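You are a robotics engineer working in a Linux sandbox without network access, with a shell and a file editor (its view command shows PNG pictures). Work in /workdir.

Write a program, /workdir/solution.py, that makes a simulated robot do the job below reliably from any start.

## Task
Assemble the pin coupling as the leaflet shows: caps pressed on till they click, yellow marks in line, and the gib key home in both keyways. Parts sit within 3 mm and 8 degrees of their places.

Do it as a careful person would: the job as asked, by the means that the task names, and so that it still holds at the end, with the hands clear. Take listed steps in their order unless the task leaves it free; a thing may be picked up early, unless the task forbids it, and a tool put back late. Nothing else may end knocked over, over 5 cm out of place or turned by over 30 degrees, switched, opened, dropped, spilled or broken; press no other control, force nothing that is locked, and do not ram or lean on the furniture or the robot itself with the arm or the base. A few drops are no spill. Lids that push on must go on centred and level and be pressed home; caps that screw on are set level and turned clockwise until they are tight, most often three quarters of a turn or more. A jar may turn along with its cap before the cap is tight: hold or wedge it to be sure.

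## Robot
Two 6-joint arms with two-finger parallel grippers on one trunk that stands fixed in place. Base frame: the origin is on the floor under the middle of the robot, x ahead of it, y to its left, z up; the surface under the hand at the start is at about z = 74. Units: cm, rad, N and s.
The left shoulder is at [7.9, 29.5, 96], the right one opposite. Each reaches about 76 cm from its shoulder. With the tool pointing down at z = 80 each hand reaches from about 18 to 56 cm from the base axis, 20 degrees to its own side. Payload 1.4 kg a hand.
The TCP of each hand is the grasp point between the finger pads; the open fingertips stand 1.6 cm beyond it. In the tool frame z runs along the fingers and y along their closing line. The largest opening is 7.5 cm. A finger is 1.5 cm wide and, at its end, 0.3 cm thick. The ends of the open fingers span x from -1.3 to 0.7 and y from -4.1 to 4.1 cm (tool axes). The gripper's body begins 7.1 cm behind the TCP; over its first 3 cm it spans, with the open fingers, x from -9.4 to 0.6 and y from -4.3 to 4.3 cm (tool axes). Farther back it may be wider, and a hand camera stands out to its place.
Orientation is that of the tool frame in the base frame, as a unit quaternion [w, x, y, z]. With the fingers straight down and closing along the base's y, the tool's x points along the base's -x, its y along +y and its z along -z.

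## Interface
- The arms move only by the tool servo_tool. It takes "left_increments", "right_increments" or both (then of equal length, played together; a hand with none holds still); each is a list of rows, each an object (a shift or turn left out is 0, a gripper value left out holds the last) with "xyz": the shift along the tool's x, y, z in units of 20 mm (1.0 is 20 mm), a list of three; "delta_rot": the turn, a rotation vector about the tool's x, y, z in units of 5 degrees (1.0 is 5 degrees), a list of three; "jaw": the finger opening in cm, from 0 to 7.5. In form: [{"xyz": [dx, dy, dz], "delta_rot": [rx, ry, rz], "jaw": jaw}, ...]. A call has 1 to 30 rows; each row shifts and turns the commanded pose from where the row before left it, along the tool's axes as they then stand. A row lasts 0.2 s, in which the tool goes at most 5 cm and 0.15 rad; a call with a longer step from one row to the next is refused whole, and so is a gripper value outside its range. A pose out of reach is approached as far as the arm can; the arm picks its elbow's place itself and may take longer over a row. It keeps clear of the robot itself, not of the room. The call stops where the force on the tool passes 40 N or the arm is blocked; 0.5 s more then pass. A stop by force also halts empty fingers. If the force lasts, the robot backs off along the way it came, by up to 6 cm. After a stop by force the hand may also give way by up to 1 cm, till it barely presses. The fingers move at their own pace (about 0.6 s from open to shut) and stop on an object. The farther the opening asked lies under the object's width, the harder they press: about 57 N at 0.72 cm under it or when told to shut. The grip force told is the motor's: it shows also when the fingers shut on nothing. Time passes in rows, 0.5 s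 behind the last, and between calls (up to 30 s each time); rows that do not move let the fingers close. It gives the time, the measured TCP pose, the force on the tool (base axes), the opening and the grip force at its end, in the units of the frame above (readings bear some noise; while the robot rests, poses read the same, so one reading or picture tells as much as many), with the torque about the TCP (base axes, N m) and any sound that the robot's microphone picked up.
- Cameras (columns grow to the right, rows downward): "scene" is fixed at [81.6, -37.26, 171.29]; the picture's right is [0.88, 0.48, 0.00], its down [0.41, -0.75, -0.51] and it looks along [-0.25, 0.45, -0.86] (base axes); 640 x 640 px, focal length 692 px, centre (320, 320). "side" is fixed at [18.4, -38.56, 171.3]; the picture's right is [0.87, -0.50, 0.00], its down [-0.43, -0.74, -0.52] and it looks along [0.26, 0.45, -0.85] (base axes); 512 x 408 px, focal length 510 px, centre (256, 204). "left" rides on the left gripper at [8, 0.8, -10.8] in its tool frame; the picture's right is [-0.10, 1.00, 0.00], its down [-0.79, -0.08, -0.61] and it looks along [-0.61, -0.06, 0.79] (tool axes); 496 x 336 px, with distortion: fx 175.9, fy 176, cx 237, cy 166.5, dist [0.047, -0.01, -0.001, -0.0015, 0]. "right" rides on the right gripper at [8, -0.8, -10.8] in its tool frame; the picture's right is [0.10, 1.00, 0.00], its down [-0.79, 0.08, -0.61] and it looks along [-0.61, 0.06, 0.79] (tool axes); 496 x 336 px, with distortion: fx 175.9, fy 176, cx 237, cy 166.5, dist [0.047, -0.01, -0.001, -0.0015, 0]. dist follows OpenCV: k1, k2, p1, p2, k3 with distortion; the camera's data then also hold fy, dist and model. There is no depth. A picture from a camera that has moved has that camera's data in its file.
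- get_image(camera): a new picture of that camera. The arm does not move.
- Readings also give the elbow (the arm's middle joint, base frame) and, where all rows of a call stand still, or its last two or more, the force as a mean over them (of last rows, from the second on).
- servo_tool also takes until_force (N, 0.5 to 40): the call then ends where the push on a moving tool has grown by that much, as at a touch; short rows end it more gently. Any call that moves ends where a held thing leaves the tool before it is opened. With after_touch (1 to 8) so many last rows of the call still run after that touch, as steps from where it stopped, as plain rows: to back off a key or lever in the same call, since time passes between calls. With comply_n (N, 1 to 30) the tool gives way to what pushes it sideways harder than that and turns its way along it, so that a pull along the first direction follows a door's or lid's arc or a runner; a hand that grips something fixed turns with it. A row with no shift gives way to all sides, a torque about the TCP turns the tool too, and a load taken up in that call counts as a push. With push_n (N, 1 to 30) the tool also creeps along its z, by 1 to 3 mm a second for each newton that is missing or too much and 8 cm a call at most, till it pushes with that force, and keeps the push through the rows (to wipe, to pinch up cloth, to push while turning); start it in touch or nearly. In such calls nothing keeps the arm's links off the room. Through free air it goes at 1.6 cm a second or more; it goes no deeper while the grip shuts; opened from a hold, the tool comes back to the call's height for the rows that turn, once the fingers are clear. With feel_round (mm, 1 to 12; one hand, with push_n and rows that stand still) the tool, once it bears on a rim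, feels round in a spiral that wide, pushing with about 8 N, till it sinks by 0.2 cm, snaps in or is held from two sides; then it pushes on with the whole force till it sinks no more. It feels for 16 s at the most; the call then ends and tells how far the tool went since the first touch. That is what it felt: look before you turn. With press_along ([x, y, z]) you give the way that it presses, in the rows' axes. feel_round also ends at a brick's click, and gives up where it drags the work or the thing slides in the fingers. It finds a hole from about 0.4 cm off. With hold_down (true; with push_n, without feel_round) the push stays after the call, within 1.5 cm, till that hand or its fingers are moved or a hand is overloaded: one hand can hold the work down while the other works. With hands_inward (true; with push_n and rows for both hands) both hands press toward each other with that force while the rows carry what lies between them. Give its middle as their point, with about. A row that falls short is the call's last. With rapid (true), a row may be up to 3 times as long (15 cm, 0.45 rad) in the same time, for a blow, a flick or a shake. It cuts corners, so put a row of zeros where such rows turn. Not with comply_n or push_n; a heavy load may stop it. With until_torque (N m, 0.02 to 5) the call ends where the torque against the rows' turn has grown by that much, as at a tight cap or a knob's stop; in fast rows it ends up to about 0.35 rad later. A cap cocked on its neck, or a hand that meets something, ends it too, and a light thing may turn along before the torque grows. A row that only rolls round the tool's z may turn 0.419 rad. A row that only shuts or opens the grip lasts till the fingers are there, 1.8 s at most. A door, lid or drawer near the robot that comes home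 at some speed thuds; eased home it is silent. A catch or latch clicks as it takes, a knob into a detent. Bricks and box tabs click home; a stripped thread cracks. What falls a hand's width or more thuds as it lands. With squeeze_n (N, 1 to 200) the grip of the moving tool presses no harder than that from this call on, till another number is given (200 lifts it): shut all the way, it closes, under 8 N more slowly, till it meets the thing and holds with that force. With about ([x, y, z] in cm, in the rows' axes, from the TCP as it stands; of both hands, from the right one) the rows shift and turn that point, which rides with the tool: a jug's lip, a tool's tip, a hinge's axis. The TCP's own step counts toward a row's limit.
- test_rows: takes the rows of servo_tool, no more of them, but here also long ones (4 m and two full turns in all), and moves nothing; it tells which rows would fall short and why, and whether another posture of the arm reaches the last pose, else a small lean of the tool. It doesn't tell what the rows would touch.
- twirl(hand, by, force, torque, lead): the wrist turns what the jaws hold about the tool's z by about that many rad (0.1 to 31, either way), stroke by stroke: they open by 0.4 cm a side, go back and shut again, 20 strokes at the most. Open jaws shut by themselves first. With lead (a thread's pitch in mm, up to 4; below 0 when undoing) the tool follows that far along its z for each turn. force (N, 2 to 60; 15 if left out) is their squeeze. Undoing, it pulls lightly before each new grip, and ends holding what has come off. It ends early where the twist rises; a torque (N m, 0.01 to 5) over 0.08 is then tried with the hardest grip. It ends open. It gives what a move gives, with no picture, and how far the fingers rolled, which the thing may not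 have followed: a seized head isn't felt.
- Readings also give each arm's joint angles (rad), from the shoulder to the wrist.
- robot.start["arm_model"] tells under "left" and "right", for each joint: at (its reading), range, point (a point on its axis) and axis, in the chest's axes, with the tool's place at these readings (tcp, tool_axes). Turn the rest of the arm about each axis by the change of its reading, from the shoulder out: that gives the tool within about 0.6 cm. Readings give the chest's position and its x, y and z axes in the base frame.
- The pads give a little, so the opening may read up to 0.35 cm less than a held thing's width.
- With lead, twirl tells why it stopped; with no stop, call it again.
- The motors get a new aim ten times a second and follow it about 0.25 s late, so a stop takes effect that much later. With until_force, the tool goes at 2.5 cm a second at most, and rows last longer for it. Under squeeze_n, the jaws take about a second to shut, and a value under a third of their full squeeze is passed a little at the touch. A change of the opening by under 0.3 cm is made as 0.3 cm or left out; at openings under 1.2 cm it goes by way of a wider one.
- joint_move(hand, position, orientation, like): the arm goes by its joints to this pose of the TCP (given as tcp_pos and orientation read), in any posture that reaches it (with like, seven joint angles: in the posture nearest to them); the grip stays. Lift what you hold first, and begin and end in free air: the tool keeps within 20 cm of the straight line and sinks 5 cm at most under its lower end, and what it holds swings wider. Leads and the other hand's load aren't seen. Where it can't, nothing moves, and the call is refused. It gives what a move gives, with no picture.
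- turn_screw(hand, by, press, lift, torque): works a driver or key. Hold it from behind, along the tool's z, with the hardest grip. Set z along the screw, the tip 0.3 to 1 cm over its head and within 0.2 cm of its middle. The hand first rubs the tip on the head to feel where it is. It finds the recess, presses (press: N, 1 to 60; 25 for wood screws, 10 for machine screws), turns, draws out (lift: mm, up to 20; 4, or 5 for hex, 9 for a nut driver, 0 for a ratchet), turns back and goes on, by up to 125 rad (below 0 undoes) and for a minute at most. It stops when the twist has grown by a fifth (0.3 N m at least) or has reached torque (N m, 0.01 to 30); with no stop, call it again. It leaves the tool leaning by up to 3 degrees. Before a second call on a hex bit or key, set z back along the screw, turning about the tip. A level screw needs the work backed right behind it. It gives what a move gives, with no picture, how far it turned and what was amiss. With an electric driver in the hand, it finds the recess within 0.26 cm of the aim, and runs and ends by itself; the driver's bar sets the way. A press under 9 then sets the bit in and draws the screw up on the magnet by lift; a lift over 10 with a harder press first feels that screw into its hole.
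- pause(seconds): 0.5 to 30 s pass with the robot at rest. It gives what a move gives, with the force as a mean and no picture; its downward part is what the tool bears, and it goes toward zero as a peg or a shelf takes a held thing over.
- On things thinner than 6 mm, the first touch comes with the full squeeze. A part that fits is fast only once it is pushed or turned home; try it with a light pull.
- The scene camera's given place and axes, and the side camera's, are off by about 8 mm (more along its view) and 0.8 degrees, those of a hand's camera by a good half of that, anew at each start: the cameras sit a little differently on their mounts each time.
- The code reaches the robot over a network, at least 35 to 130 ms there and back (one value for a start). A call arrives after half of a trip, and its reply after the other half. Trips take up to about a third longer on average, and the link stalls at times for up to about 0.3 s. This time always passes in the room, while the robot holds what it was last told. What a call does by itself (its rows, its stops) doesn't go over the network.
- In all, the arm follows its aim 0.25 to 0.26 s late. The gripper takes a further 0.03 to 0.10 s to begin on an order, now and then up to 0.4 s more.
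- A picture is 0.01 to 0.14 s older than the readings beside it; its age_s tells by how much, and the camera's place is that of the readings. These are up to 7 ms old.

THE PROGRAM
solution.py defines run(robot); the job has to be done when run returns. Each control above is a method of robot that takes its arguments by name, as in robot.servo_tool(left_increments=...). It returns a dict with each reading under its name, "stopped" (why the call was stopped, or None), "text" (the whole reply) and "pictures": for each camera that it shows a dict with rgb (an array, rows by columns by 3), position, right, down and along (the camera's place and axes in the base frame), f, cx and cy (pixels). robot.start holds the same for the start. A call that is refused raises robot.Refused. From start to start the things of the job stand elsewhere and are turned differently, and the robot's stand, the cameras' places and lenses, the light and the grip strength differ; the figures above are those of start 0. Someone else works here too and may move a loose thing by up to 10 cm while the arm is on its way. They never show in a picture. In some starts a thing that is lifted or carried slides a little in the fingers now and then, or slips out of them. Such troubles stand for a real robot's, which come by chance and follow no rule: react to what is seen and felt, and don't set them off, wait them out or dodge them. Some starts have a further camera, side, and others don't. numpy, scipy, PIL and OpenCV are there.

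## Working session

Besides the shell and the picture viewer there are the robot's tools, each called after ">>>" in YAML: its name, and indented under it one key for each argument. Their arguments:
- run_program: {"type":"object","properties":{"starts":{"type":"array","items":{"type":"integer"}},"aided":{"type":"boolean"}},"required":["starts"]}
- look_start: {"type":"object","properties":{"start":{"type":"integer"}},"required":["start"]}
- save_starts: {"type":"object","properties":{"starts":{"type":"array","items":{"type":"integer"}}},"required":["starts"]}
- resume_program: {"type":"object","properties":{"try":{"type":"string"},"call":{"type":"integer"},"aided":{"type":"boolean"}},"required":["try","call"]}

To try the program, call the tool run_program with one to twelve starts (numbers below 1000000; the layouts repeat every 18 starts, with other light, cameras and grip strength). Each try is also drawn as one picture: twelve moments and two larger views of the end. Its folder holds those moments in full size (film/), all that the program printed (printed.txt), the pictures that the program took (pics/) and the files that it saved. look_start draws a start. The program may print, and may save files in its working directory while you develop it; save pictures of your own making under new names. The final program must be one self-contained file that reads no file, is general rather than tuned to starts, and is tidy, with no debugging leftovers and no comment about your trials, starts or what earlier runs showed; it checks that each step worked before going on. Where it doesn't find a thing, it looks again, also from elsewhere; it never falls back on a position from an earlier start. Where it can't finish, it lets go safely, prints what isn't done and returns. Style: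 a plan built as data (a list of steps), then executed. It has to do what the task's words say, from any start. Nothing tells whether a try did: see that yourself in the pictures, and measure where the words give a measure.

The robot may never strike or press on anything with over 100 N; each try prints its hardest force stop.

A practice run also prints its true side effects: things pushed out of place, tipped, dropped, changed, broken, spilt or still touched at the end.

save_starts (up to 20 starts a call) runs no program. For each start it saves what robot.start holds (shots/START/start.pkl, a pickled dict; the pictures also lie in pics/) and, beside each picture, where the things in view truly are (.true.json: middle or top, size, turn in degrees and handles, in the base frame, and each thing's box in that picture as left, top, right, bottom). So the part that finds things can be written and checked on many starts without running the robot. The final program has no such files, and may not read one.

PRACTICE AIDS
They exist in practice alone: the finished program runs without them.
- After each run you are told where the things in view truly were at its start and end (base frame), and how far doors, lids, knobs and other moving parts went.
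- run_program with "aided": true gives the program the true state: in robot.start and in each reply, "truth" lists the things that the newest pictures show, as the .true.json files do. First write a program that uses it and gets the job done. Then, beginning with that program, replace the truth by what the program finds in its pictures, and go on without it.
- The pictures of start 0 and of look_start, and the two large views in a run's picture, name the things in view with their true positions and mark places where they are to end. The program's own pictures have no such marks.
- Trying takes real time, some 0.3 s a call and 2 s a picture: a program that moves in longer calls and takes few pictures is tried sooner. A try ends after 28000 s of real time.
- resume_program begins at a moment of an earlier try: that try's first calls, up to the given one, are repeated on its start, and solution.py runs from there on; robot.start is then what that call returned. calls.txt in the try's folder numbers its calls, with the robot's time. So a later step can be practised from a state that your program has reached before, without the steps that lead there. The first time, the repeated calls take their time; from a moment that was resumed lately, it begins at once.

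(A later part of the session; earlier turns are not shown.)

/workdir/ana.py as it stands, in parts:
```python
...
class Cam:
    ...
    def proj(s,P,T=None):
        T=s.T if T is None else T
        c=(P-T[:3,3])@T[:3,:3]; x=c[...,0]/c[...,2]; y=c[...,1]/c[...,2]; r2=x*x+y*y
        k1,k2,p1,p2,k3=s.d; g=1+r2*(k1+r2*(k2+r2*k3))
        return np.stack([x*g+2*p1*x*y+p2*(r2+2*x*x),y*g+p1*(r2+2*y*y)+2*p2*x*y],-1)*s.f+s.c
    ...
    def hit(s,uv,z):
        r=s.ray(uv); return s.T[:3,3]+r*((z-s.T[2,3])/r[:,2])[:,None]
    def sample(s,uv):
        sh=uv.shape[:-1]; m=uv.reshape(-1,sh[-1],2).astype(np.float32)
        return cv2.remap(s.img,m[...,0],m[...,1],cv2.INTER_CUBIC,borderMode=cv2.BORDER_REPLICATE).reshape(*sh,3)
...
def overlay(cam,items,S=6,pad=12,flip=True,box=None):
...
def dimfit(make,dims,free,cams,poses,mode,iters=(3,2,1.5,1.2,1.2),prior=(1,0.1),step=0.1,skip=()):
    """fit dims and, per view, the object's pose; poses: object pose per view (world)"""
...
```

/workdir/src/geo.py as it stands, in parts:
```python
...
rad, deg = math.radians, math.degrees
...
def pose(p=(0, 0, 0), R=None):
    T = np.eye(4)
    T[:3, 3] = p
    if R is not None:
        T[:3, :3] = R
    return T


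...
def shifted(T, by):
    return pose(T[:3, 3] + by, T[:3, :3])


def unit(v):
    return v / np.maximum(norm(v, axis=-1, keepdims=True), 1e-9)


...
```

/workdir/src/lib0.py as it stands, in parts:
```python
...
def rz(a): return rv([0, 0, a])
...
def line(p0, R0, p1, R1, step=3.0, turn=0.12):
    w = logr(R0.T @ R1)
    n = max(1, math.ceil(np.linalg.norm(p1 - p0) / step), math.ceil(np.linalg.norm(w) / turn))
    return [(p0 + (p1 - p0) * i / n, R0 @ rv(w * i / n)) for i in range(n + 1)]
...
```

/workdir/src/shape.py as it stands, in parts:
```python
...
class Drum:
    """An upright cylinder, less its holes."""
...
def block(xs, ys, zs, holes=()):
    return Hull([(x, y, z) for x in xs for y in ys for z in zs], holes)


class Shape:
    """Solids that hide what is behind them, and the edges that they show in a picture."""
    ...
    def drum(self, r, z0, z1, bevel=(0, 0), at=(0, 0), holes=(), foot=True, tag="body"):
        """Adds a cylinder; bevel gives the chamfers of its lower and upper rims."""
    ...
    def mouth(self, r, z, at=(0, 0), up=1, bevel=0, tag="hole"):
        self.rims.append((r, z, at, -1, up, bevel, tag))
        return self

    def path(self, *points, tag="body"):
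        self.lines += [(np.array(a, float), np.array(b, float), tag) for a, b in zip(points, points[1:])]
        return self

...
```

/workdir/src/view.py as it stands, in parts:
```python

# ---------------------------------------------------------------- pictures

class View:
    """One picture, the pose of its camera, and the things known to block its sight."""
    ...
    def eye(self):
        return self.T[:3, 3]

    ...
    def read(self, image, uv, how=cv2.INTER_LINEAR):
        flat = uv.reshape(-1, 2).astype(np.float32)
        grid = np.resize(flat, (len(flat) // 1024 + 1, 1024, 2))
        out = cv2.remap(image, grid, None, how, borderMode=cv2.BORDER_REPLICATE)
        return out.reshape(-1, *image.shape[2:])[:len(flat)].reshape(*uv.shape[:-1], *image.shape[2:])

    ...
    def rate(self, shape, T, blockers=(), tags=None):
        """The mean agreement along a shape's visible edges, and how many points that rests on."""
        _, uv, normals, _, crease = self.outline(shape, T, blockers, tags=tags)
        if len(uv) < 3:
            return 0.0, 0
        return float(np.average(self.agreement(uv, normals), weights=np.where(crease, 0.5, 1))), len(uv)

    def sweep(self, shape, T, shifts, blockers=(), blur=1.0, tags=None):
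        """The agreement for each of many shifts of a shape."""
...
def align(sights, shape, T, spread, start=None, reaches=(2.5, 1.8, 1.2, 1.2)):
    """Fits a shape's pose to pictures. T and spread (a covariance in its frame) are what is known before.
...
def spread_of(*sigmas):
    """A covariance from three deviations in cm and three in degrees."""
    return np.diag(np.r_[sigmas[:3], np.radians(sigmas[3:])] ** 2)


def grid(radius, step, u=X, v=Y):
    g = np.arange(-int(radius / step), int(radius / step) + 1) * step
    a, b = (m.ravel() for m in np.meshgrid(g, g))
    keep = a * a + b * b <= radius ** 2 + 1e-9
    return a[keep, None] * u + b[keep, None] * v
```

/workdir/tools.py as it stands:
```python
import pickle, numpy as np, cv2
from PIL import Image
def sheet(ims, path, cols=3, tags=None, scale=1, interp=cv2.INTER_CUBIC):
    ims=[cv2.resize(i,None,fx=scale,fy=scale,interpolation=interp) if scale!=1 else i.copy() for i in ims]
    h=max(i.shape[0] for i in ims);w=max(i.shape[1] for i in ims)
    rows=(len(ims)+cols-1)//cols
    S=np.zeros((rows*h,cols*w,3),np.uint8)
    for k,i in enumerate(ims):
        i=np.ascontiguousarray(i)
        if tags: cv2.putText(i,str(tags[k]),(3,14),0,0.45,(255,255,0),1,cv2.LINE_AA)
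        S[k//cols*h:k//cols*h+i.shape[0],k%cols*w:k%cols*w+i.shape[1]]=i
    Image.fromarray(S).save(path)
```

View /workdir/v/a.png

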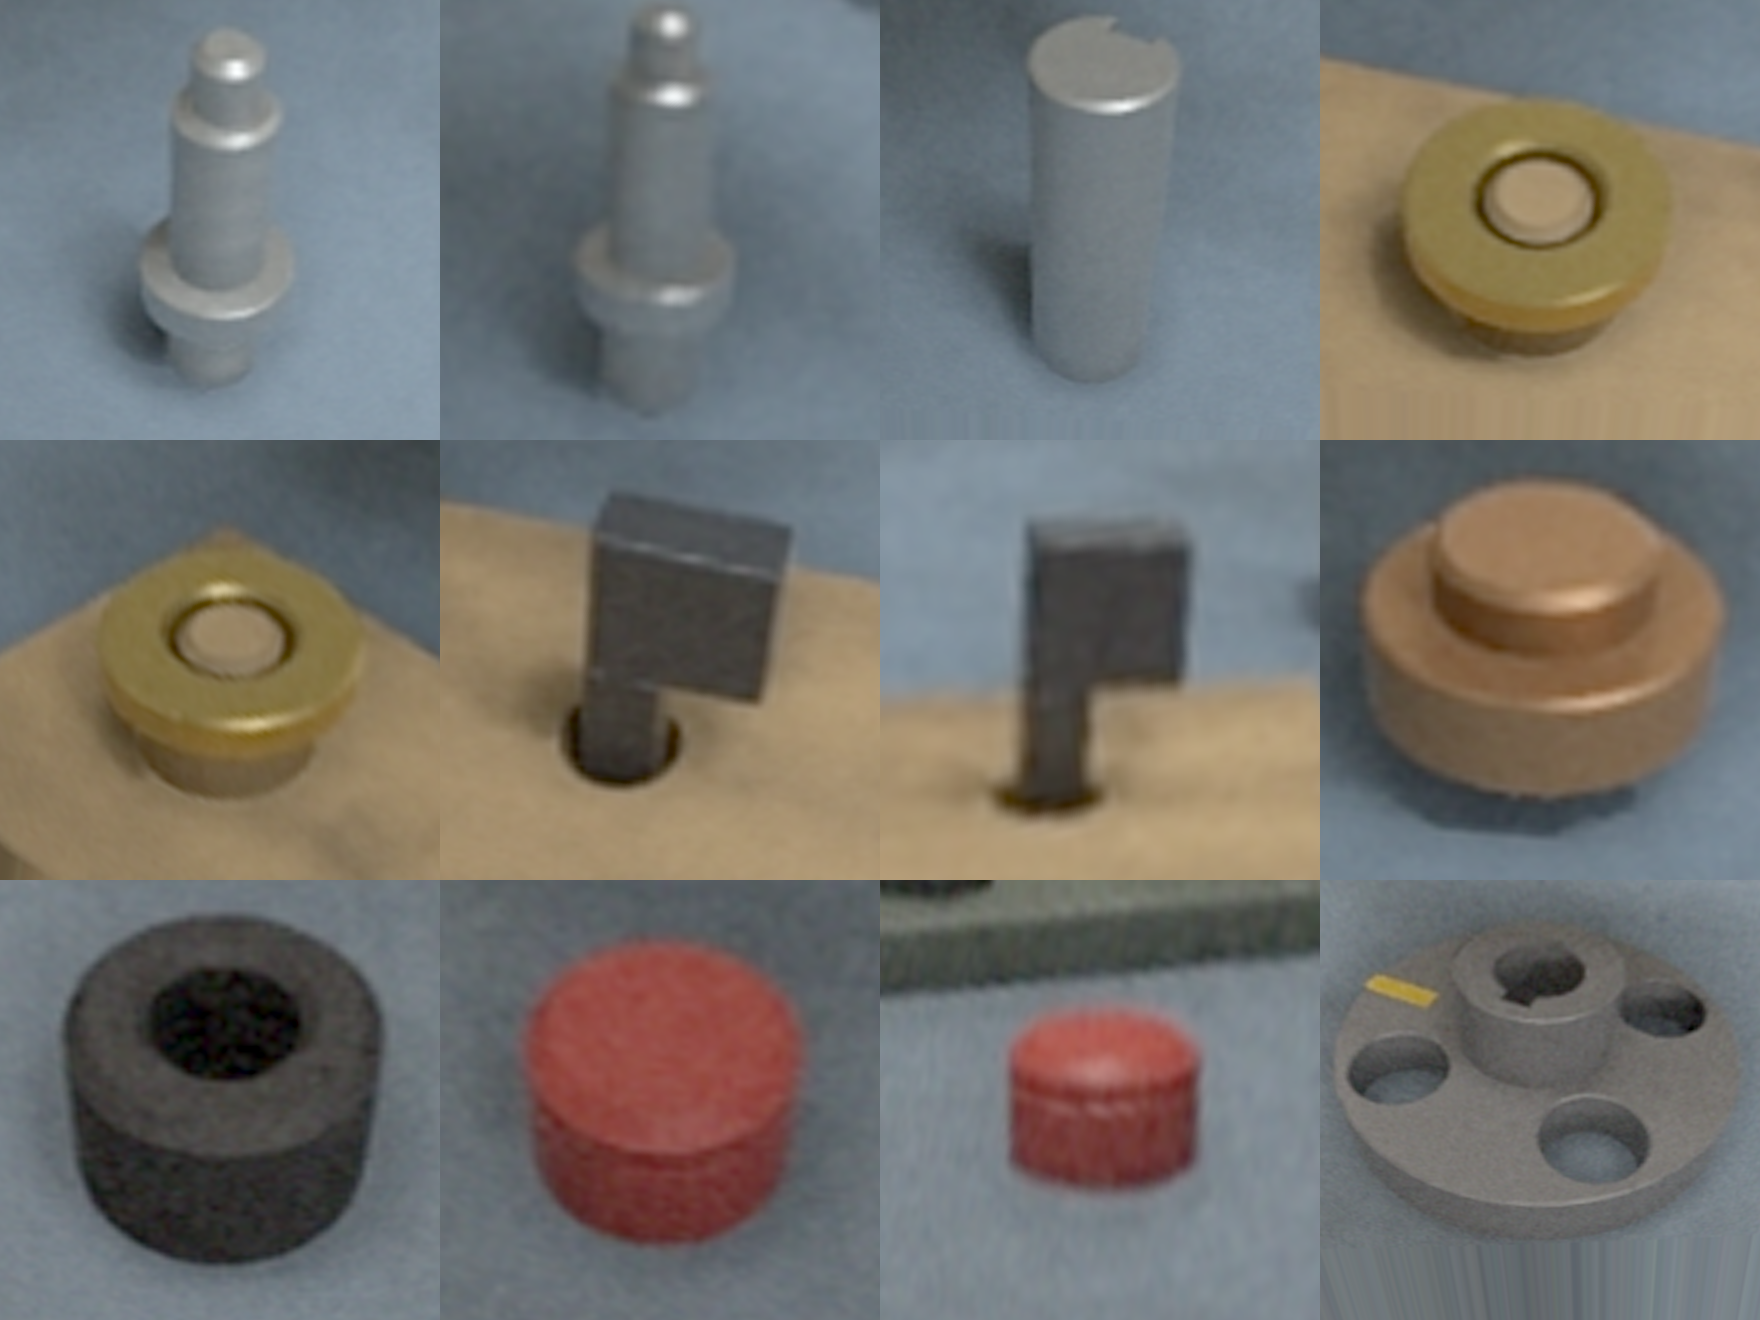

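```bash
cd /workdir && cat > /tmp/dims.py <<'E'
exec(open('/workdir/ana.py').read())
L=pickle.load(open('runs/004_start0/log.pkl','rb'))
W=lambda i,x,y:(495-(x-620*((i-11)%3))/1.25,335-(y-420*((i-11)//3))/1.25)
def pin(d):
    s=Shape(5); s.drum(d['rf'],0,d['z1'],(d['bf'],0)).drum(.8,d['z1'],d['z2'],(.03,d['bc'])).drum(d['rs'],d['z2'],d['z3'],(0,d['bs'])).drum(d['rt'],d['z3'],4.5,(0,d['bt'])); return s
def shaft(d):
    s=Shape(7); s.drum(d['r'],0,6.2,(d['b'],d['b'])); return s
def washer(d):
    s=Shape(2); s.drum(1.1,0,d['h'],(.03,.05),holes=[Drum(d['ri'],-1,1)]).mouth(d['ri'],d['h'],bevel=.05).drum(d['rp'],-d['hp'],0); return s
def cent(d):
    s=Shape(3); s.drum(d['r'],0,d['z1'],(d['b'],0)).drum(1.6,d['z1'],d['z2'],(.05,.05)).drum(d['r'],d['z2'],2.2,(0,d['b'])); return s
def buf(d):
    s=Shape(3); s.drum(1.1,0,d['h'],(d['b'],d['b']),holes=[Drum(d['ri'],-1,3)]).mouth(d['ri'],d['h'],bevel=.05); return s
def cap(d):
    s=Shape(2); s.drum(.8,0,d['h'],(.03,d['b'])); return s
def upper(d):
    s=Shape(6); H=[(3.4*math.cos(a),3.4*math.sin(a)) for a in np.radians([45,135,225,315])]
    s.drum(d['R'],0,d['h'],(.05,.05),holes=[Drum(d['rh'],-1,3,at) for at in H]).drum(d['hub'],d['h'],d['top'],(0,.05),holes=[Drum(d['c'],1,4)])
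    for at in H: s.mouth(d['rh'],d['h'],at,bevel=.05).mouth(d['rh'],0,at,up=-1,bevel=.05)
    s.mouth(d['c'],d['top'],bevel=.05); w=d['mw']; s.path((4.8,w,d['h']),(d['m0'],w,d['h']),(d['m0'],-w,d['h']),(4.8,-w,d['h']))
    k=d['kw'];t=d['top']; s.path((k,1.05,t),(k,d['kd'],t),(-k,d['kd'],t),(-k,1.05,t)); return s
def key(d):
    s=Shape(4); a,b,z,t=-.3,d['w']-.3,d['z'],d['t']
    s.solids+=[block((a,d['s']),(-t,t),(0,z)),block((a,b),(-t,t),(z,d['top']))]
    O=[(a,0),(d['s'],0),(d['s'],z),(b,z),(b,d['top']),(a,d['top']),(a,0)]
    for y in (-t,t): s.path(*[(x,y,zz) for x,zz in O[2:6]]); s.path((a,y,d['top']),(a,y,1.5)); s.path((d['s'],y,z),(d['s'],y,1.5))
    for x,zz in O[3:6]: s.path((x,-t,zz),(x,t,zz))
    return s
ims=[]
def go(name,make,d,free,spots,zc,z0,yaw=0):
    cams=[];poses=[]
    for i,x,y in spots:
        c=Cam(L[i]['pic']); v=View(L[i]['pic']); sh=make(d); best=[]
        for dz in np.arange(-1.5,1.6,.25):
            p=c.hit([W(i,x,y)],z0+zc+dz)[0]-[0,0,zc]; T=pose(p,rz(rad(yaw)))
            ray=unit(p-v.eye); u=unit(np.cross(ray,Z)); S=grid(.5,.05,u,np.cross(u,ray)); m=v.sweep(sh,T,S,blur=1); 
            F,H=align([(v,np.eye(4),())],sh,shifted(T,S[m.argmax()]),spread_of(.5,.5,.5,3,3,8)); best.append((v.rate(sh,F)[0],dz,F))
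        b=max(best,key=lambda b:b[0]); cams.append(c);poses.append(b[2])
    print(name,end=' '); d,poses=dimfit(make,d,free,cams,poses,np.r_[1,1,1,300,300,30.],step=.05)
    for c,T in zip(cams,poses): ims.append(overlay(c,[(make(d),T)],S=440,pad=5))
go('pin',pin,dict(rf=.5,z1=1.2,z2=1.7,z3=3.7,rs=.5,rt=.33,bf=.1,bc=.04,bs=.1,bt=.1),['rf','z1','z2','z3','rs','rt'],[(11,331,340),(12,943,268)],2.25,74)
go('shaft',shaft,dict(r=1,b=.08),['r'],[(13,1569,340)],3.1,74)
go('washer',washer,dict(h=.4,ri=.55,rp=.75,hp=.8),['h','ri','rp','hp'],[(14,330,783),(14,220,763)],.2,76)
go('cent',cent,dict(r=.95,z1=.6,z2=1.6,b=.1),['r','z1','z2'],[(16,1560,722),(15,1037,698)],1.2,74)
go('buf',buf,dict(h=1.6,ri=.55,b=.06),['h','ri'],[(17,301,1195),(18,1155,1182)],.8,74)
go('cap',cap,dict(h=1.0,b=.15),['h','b'],[(18,913,1194),(18,681,1080)],.5,74)
go('upper',upper,dict(R=4.9,h=1.4,rh=1.2,hub=1.8,top=3.4,c=1.0,mw=.3,m0=3,kw=.33,kd=1.35),['R','h','rh','hub','top','c','mw','m0','kw','kd'],[(19,1553,1165)],1.4,74,yaw=171-90)
go('key',key,dict(w=1.4,z=2.4,t=.3,s=.3,top=3.9),['z','t','s'],[(15,933,760)],2.8,74.6,yaw=-99)
sheet(ims,'v/a.png',4)
E
python3 /tmp/dims.py
```

```text
pin rf=0.509(0.007) z1=1.337(0.014) z2=1.793(0.010) z3=3.816(0.010) rs=0.487(0.003) rt=0.342(0.005) rms 0.20519531910440092
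shaft r=0.981(0.009) rms 0.16364970900523423
washer h=0.363(0.007) ri=0.450(0.003) rp=0.806(0.007) hp=0.828(0.014) rms 0.16717543769377619
cent r=1.009(0.004) z1=0.612(0.008) z2=1.620(0.006) rms 0.20285894410204075
buf h=1.428(0.007) ri=0.496(0.004) rms 0.17192483645593584
cap h=0.963(0.011) b=0.008(0.015) rms 0.14820057411546753
upper R=5.000(0.008) h=1.490(0.011) rh=1.215(0.005) hub=1.794(0.005) top=3.444(0.016) c=1.001(0.009) mw=0.637(0.011) m0=3.325(0.020) kw=0.190(0.034) kd=0.994(0.021) rms 0.20229088775840576
key z=2.482(0.035) t=0.287(0.008) s=0.302(0.008) rms 0.15772802949815878
```

View /workdir/v/a.png

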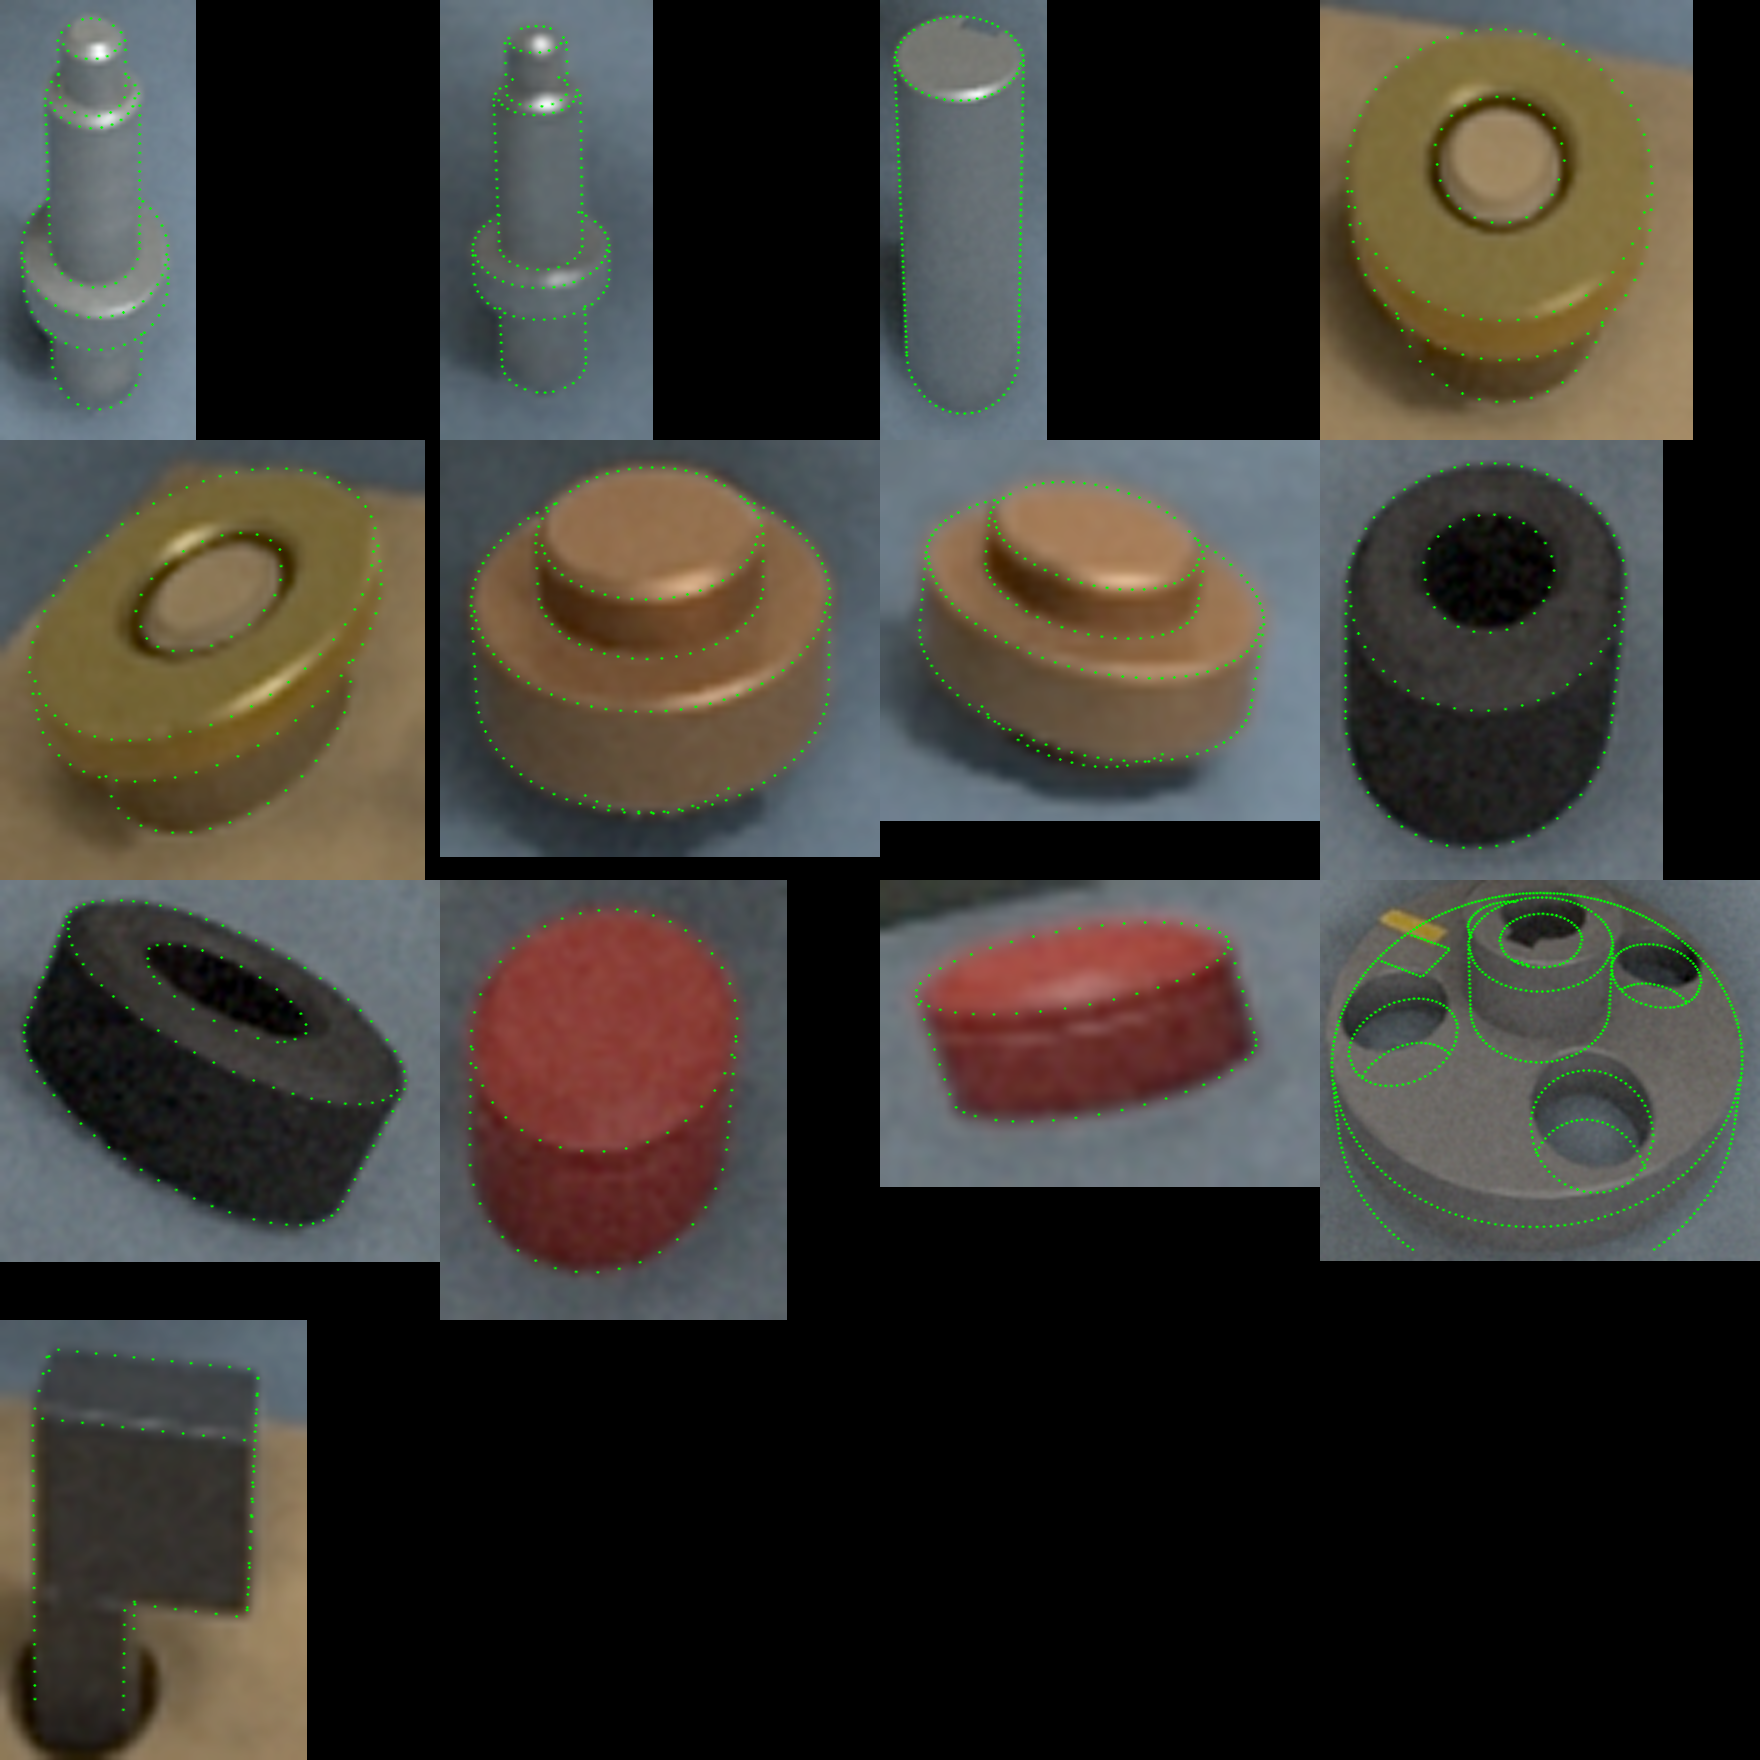

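```bash
cd /workdir && sed -i 's/S=grid(.5,.05,u/S=grid(1.2,.06,u/' /tmp/dims.py && sed -i "/^go('[^u]/d" /tmp/dims.py && sed -i "s/,1.4,74,yaw=171-90)/,1.4,74,yaw=171-90-0)/; s/(19,1553,1165)/(19,1553,1160)/; s/S=440/S=900/" /tmp/dims.py && python3 /tmp/dims.py; cat > /tmp/s.py <<'E'
exec(open('/workdir/ana.py').read())
L=pickle.load(open('runs/004_start0/log.pkl','rb'))
c=Cam(L[19]['pic']); print(c.T)
E
python3 /tmp/s.py
```

```text
upper R=4.898(0.004) h=1.303(0.006) rh=1.145(0.003) hub=1.883(0.004) top=3.282(0.009) c=1.008(0.006) mw=0.315(0.007) m0=3.008(0.016) kw=0.360(0.018) kd=1.363(0.014) rms 0.2017375571604737
[[ -0.27   0.27   0.92  53.94]
 [  0.96   0.13   0.24 -21.35]
 [ -0.06   0.95  -0.3   85.47]
 [  0.     0.     0.     1.  ]]
```

View /workdir/v/a.png

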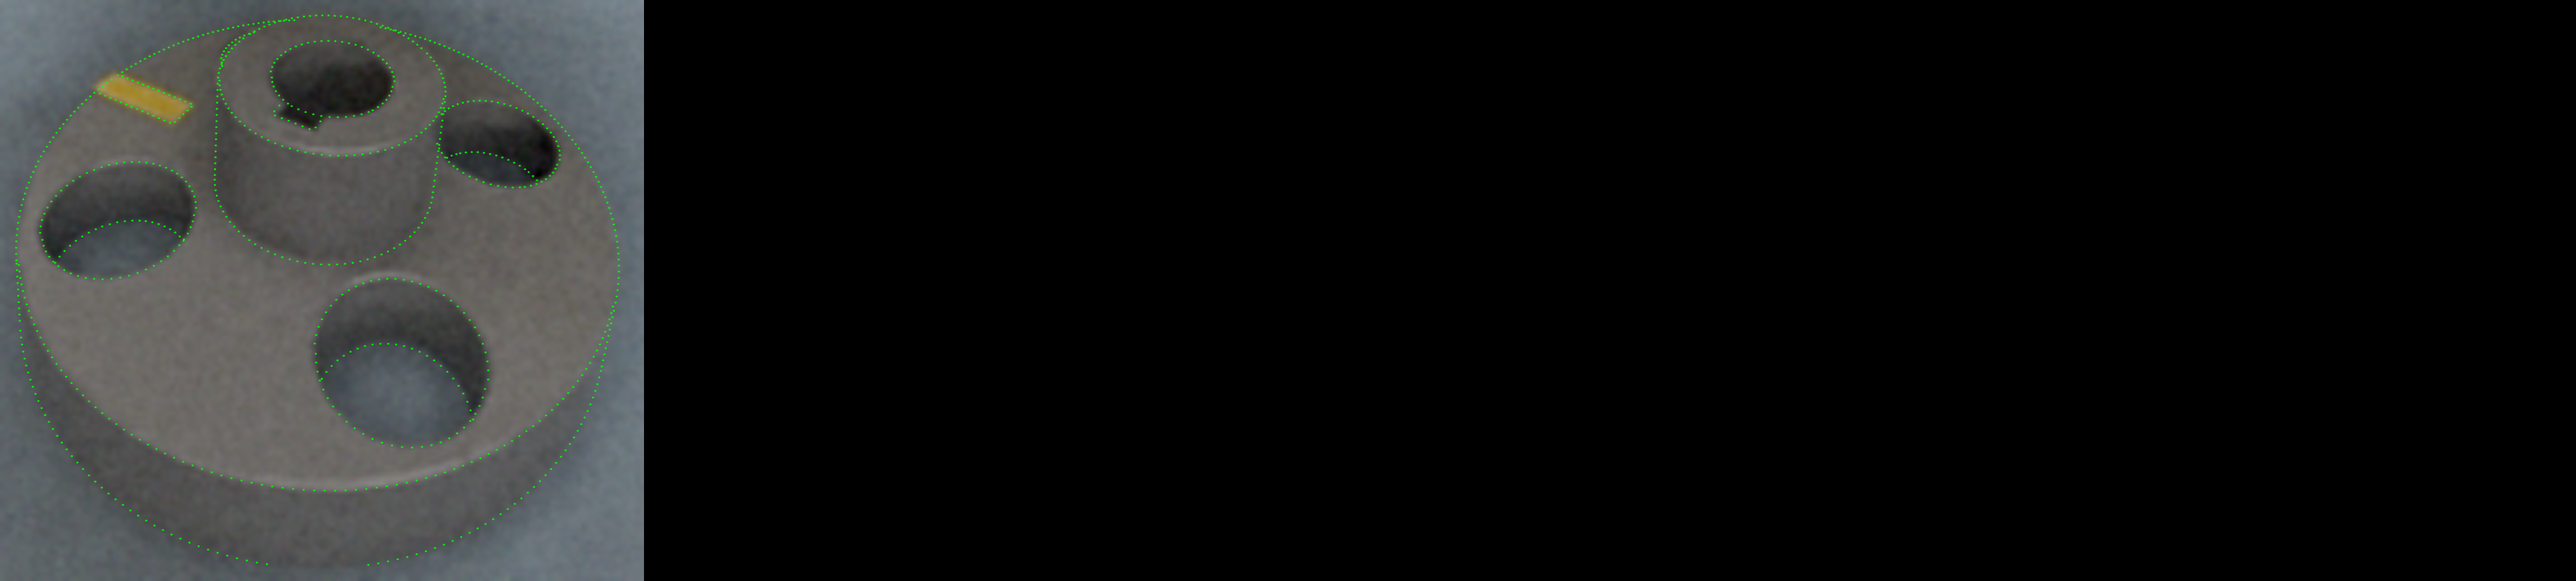

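```bash
cd /workdir && cat > /tmp/s.py <<'E'
exec(open('/workdir/ana.py').read())
import json
ims=[]
for s in (0,6,12,15,3,7):
    st=pickle.load(open(f'shots/{s}/start.pkl','rb')); c=Cam(st['pictures']['scene'])
    res=7; xs=np.arange(100,15,-1/res); ys=np.arange(65,-65,-1/res)
    P=np.stack(np.broadcast_arrays(xs[:,None],ys[None,:],74.0),-1)
    im=np.clip(c.sample(c.proj(P)),0,255).astype(np.uint8)
    for x in range(20,100,10): cv2.line(im,(0,(100-x)*res),(12,(100-x)*res),(0,255,0),1); cv2.putText(im,str(x),(14,(100-x)*res+4),0,.35,(0,255,0))
    for y in range(-60,61,10): cv2.putText(im,str(y),((65-y)*res-8,im.shape[0]-4),0,.35,(0,255,0))
    ims.append(im)
sheet(ims,'v/a.png',2,(0,6,12,15,3,7))
print(st.keys(), st['pictures'].keys())
print(open('shots/0/pics/000_scene.true.json').read()[:600])
E
python3 /tmp/s.py
```

```text
dict_keys(['stopped', 'text', 'clock', 'left_tcp_pos', 'left_orientation', 'left_ft_force', 'left_ft_torque', 'left_grip_width', 'left_finger_force', 'left_joint angles', 'left_elbow', 'right_tcp_pos', 'right_orientation', 'right_ft_force', 'right_ft_torque', 'right_grip_width', 'right_finger_force', 'right_joint angles', 'right_elbow', 'chest position', 'chest axes', 'pictures', 'arm_model']) dict_keys(['scene', 'right', 'left', 'side'])
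{"time_s": 0.0, "things": [{"name": "drive pin", "centre": [50.2, 20.8, 76.2], "size": [1.6, 1.6, 4.5], "yaw": 7.0, "tilt": 0, "foot_top_z": [74.0, 78.5], "box": [311, 265, 320, 283]}, {"name": "brass pin washer", "centre": [46.9, 43.9, 76.2], "size": [2.2, 2.2, 0.4], "yaw": -93.0, "tilt": 0, "foot_top_z": [76.0, 76.4], "box": [354, 172, 366, 182]}, {"name": "rubber buffer", "centre": [64.2, 5.8, 74.8], "size": [2.2, 2.2, 1.6], "yaw": -58.0, "tilt": 0, "foot_top_z": [74.0, 75.6], "box": [341, 376, 356, 393]}, {"name": "drive pin", "centre": [37.8, 54.5, 76.2], "size": [1.6, 1.6, 4.5], "yaw": -
```

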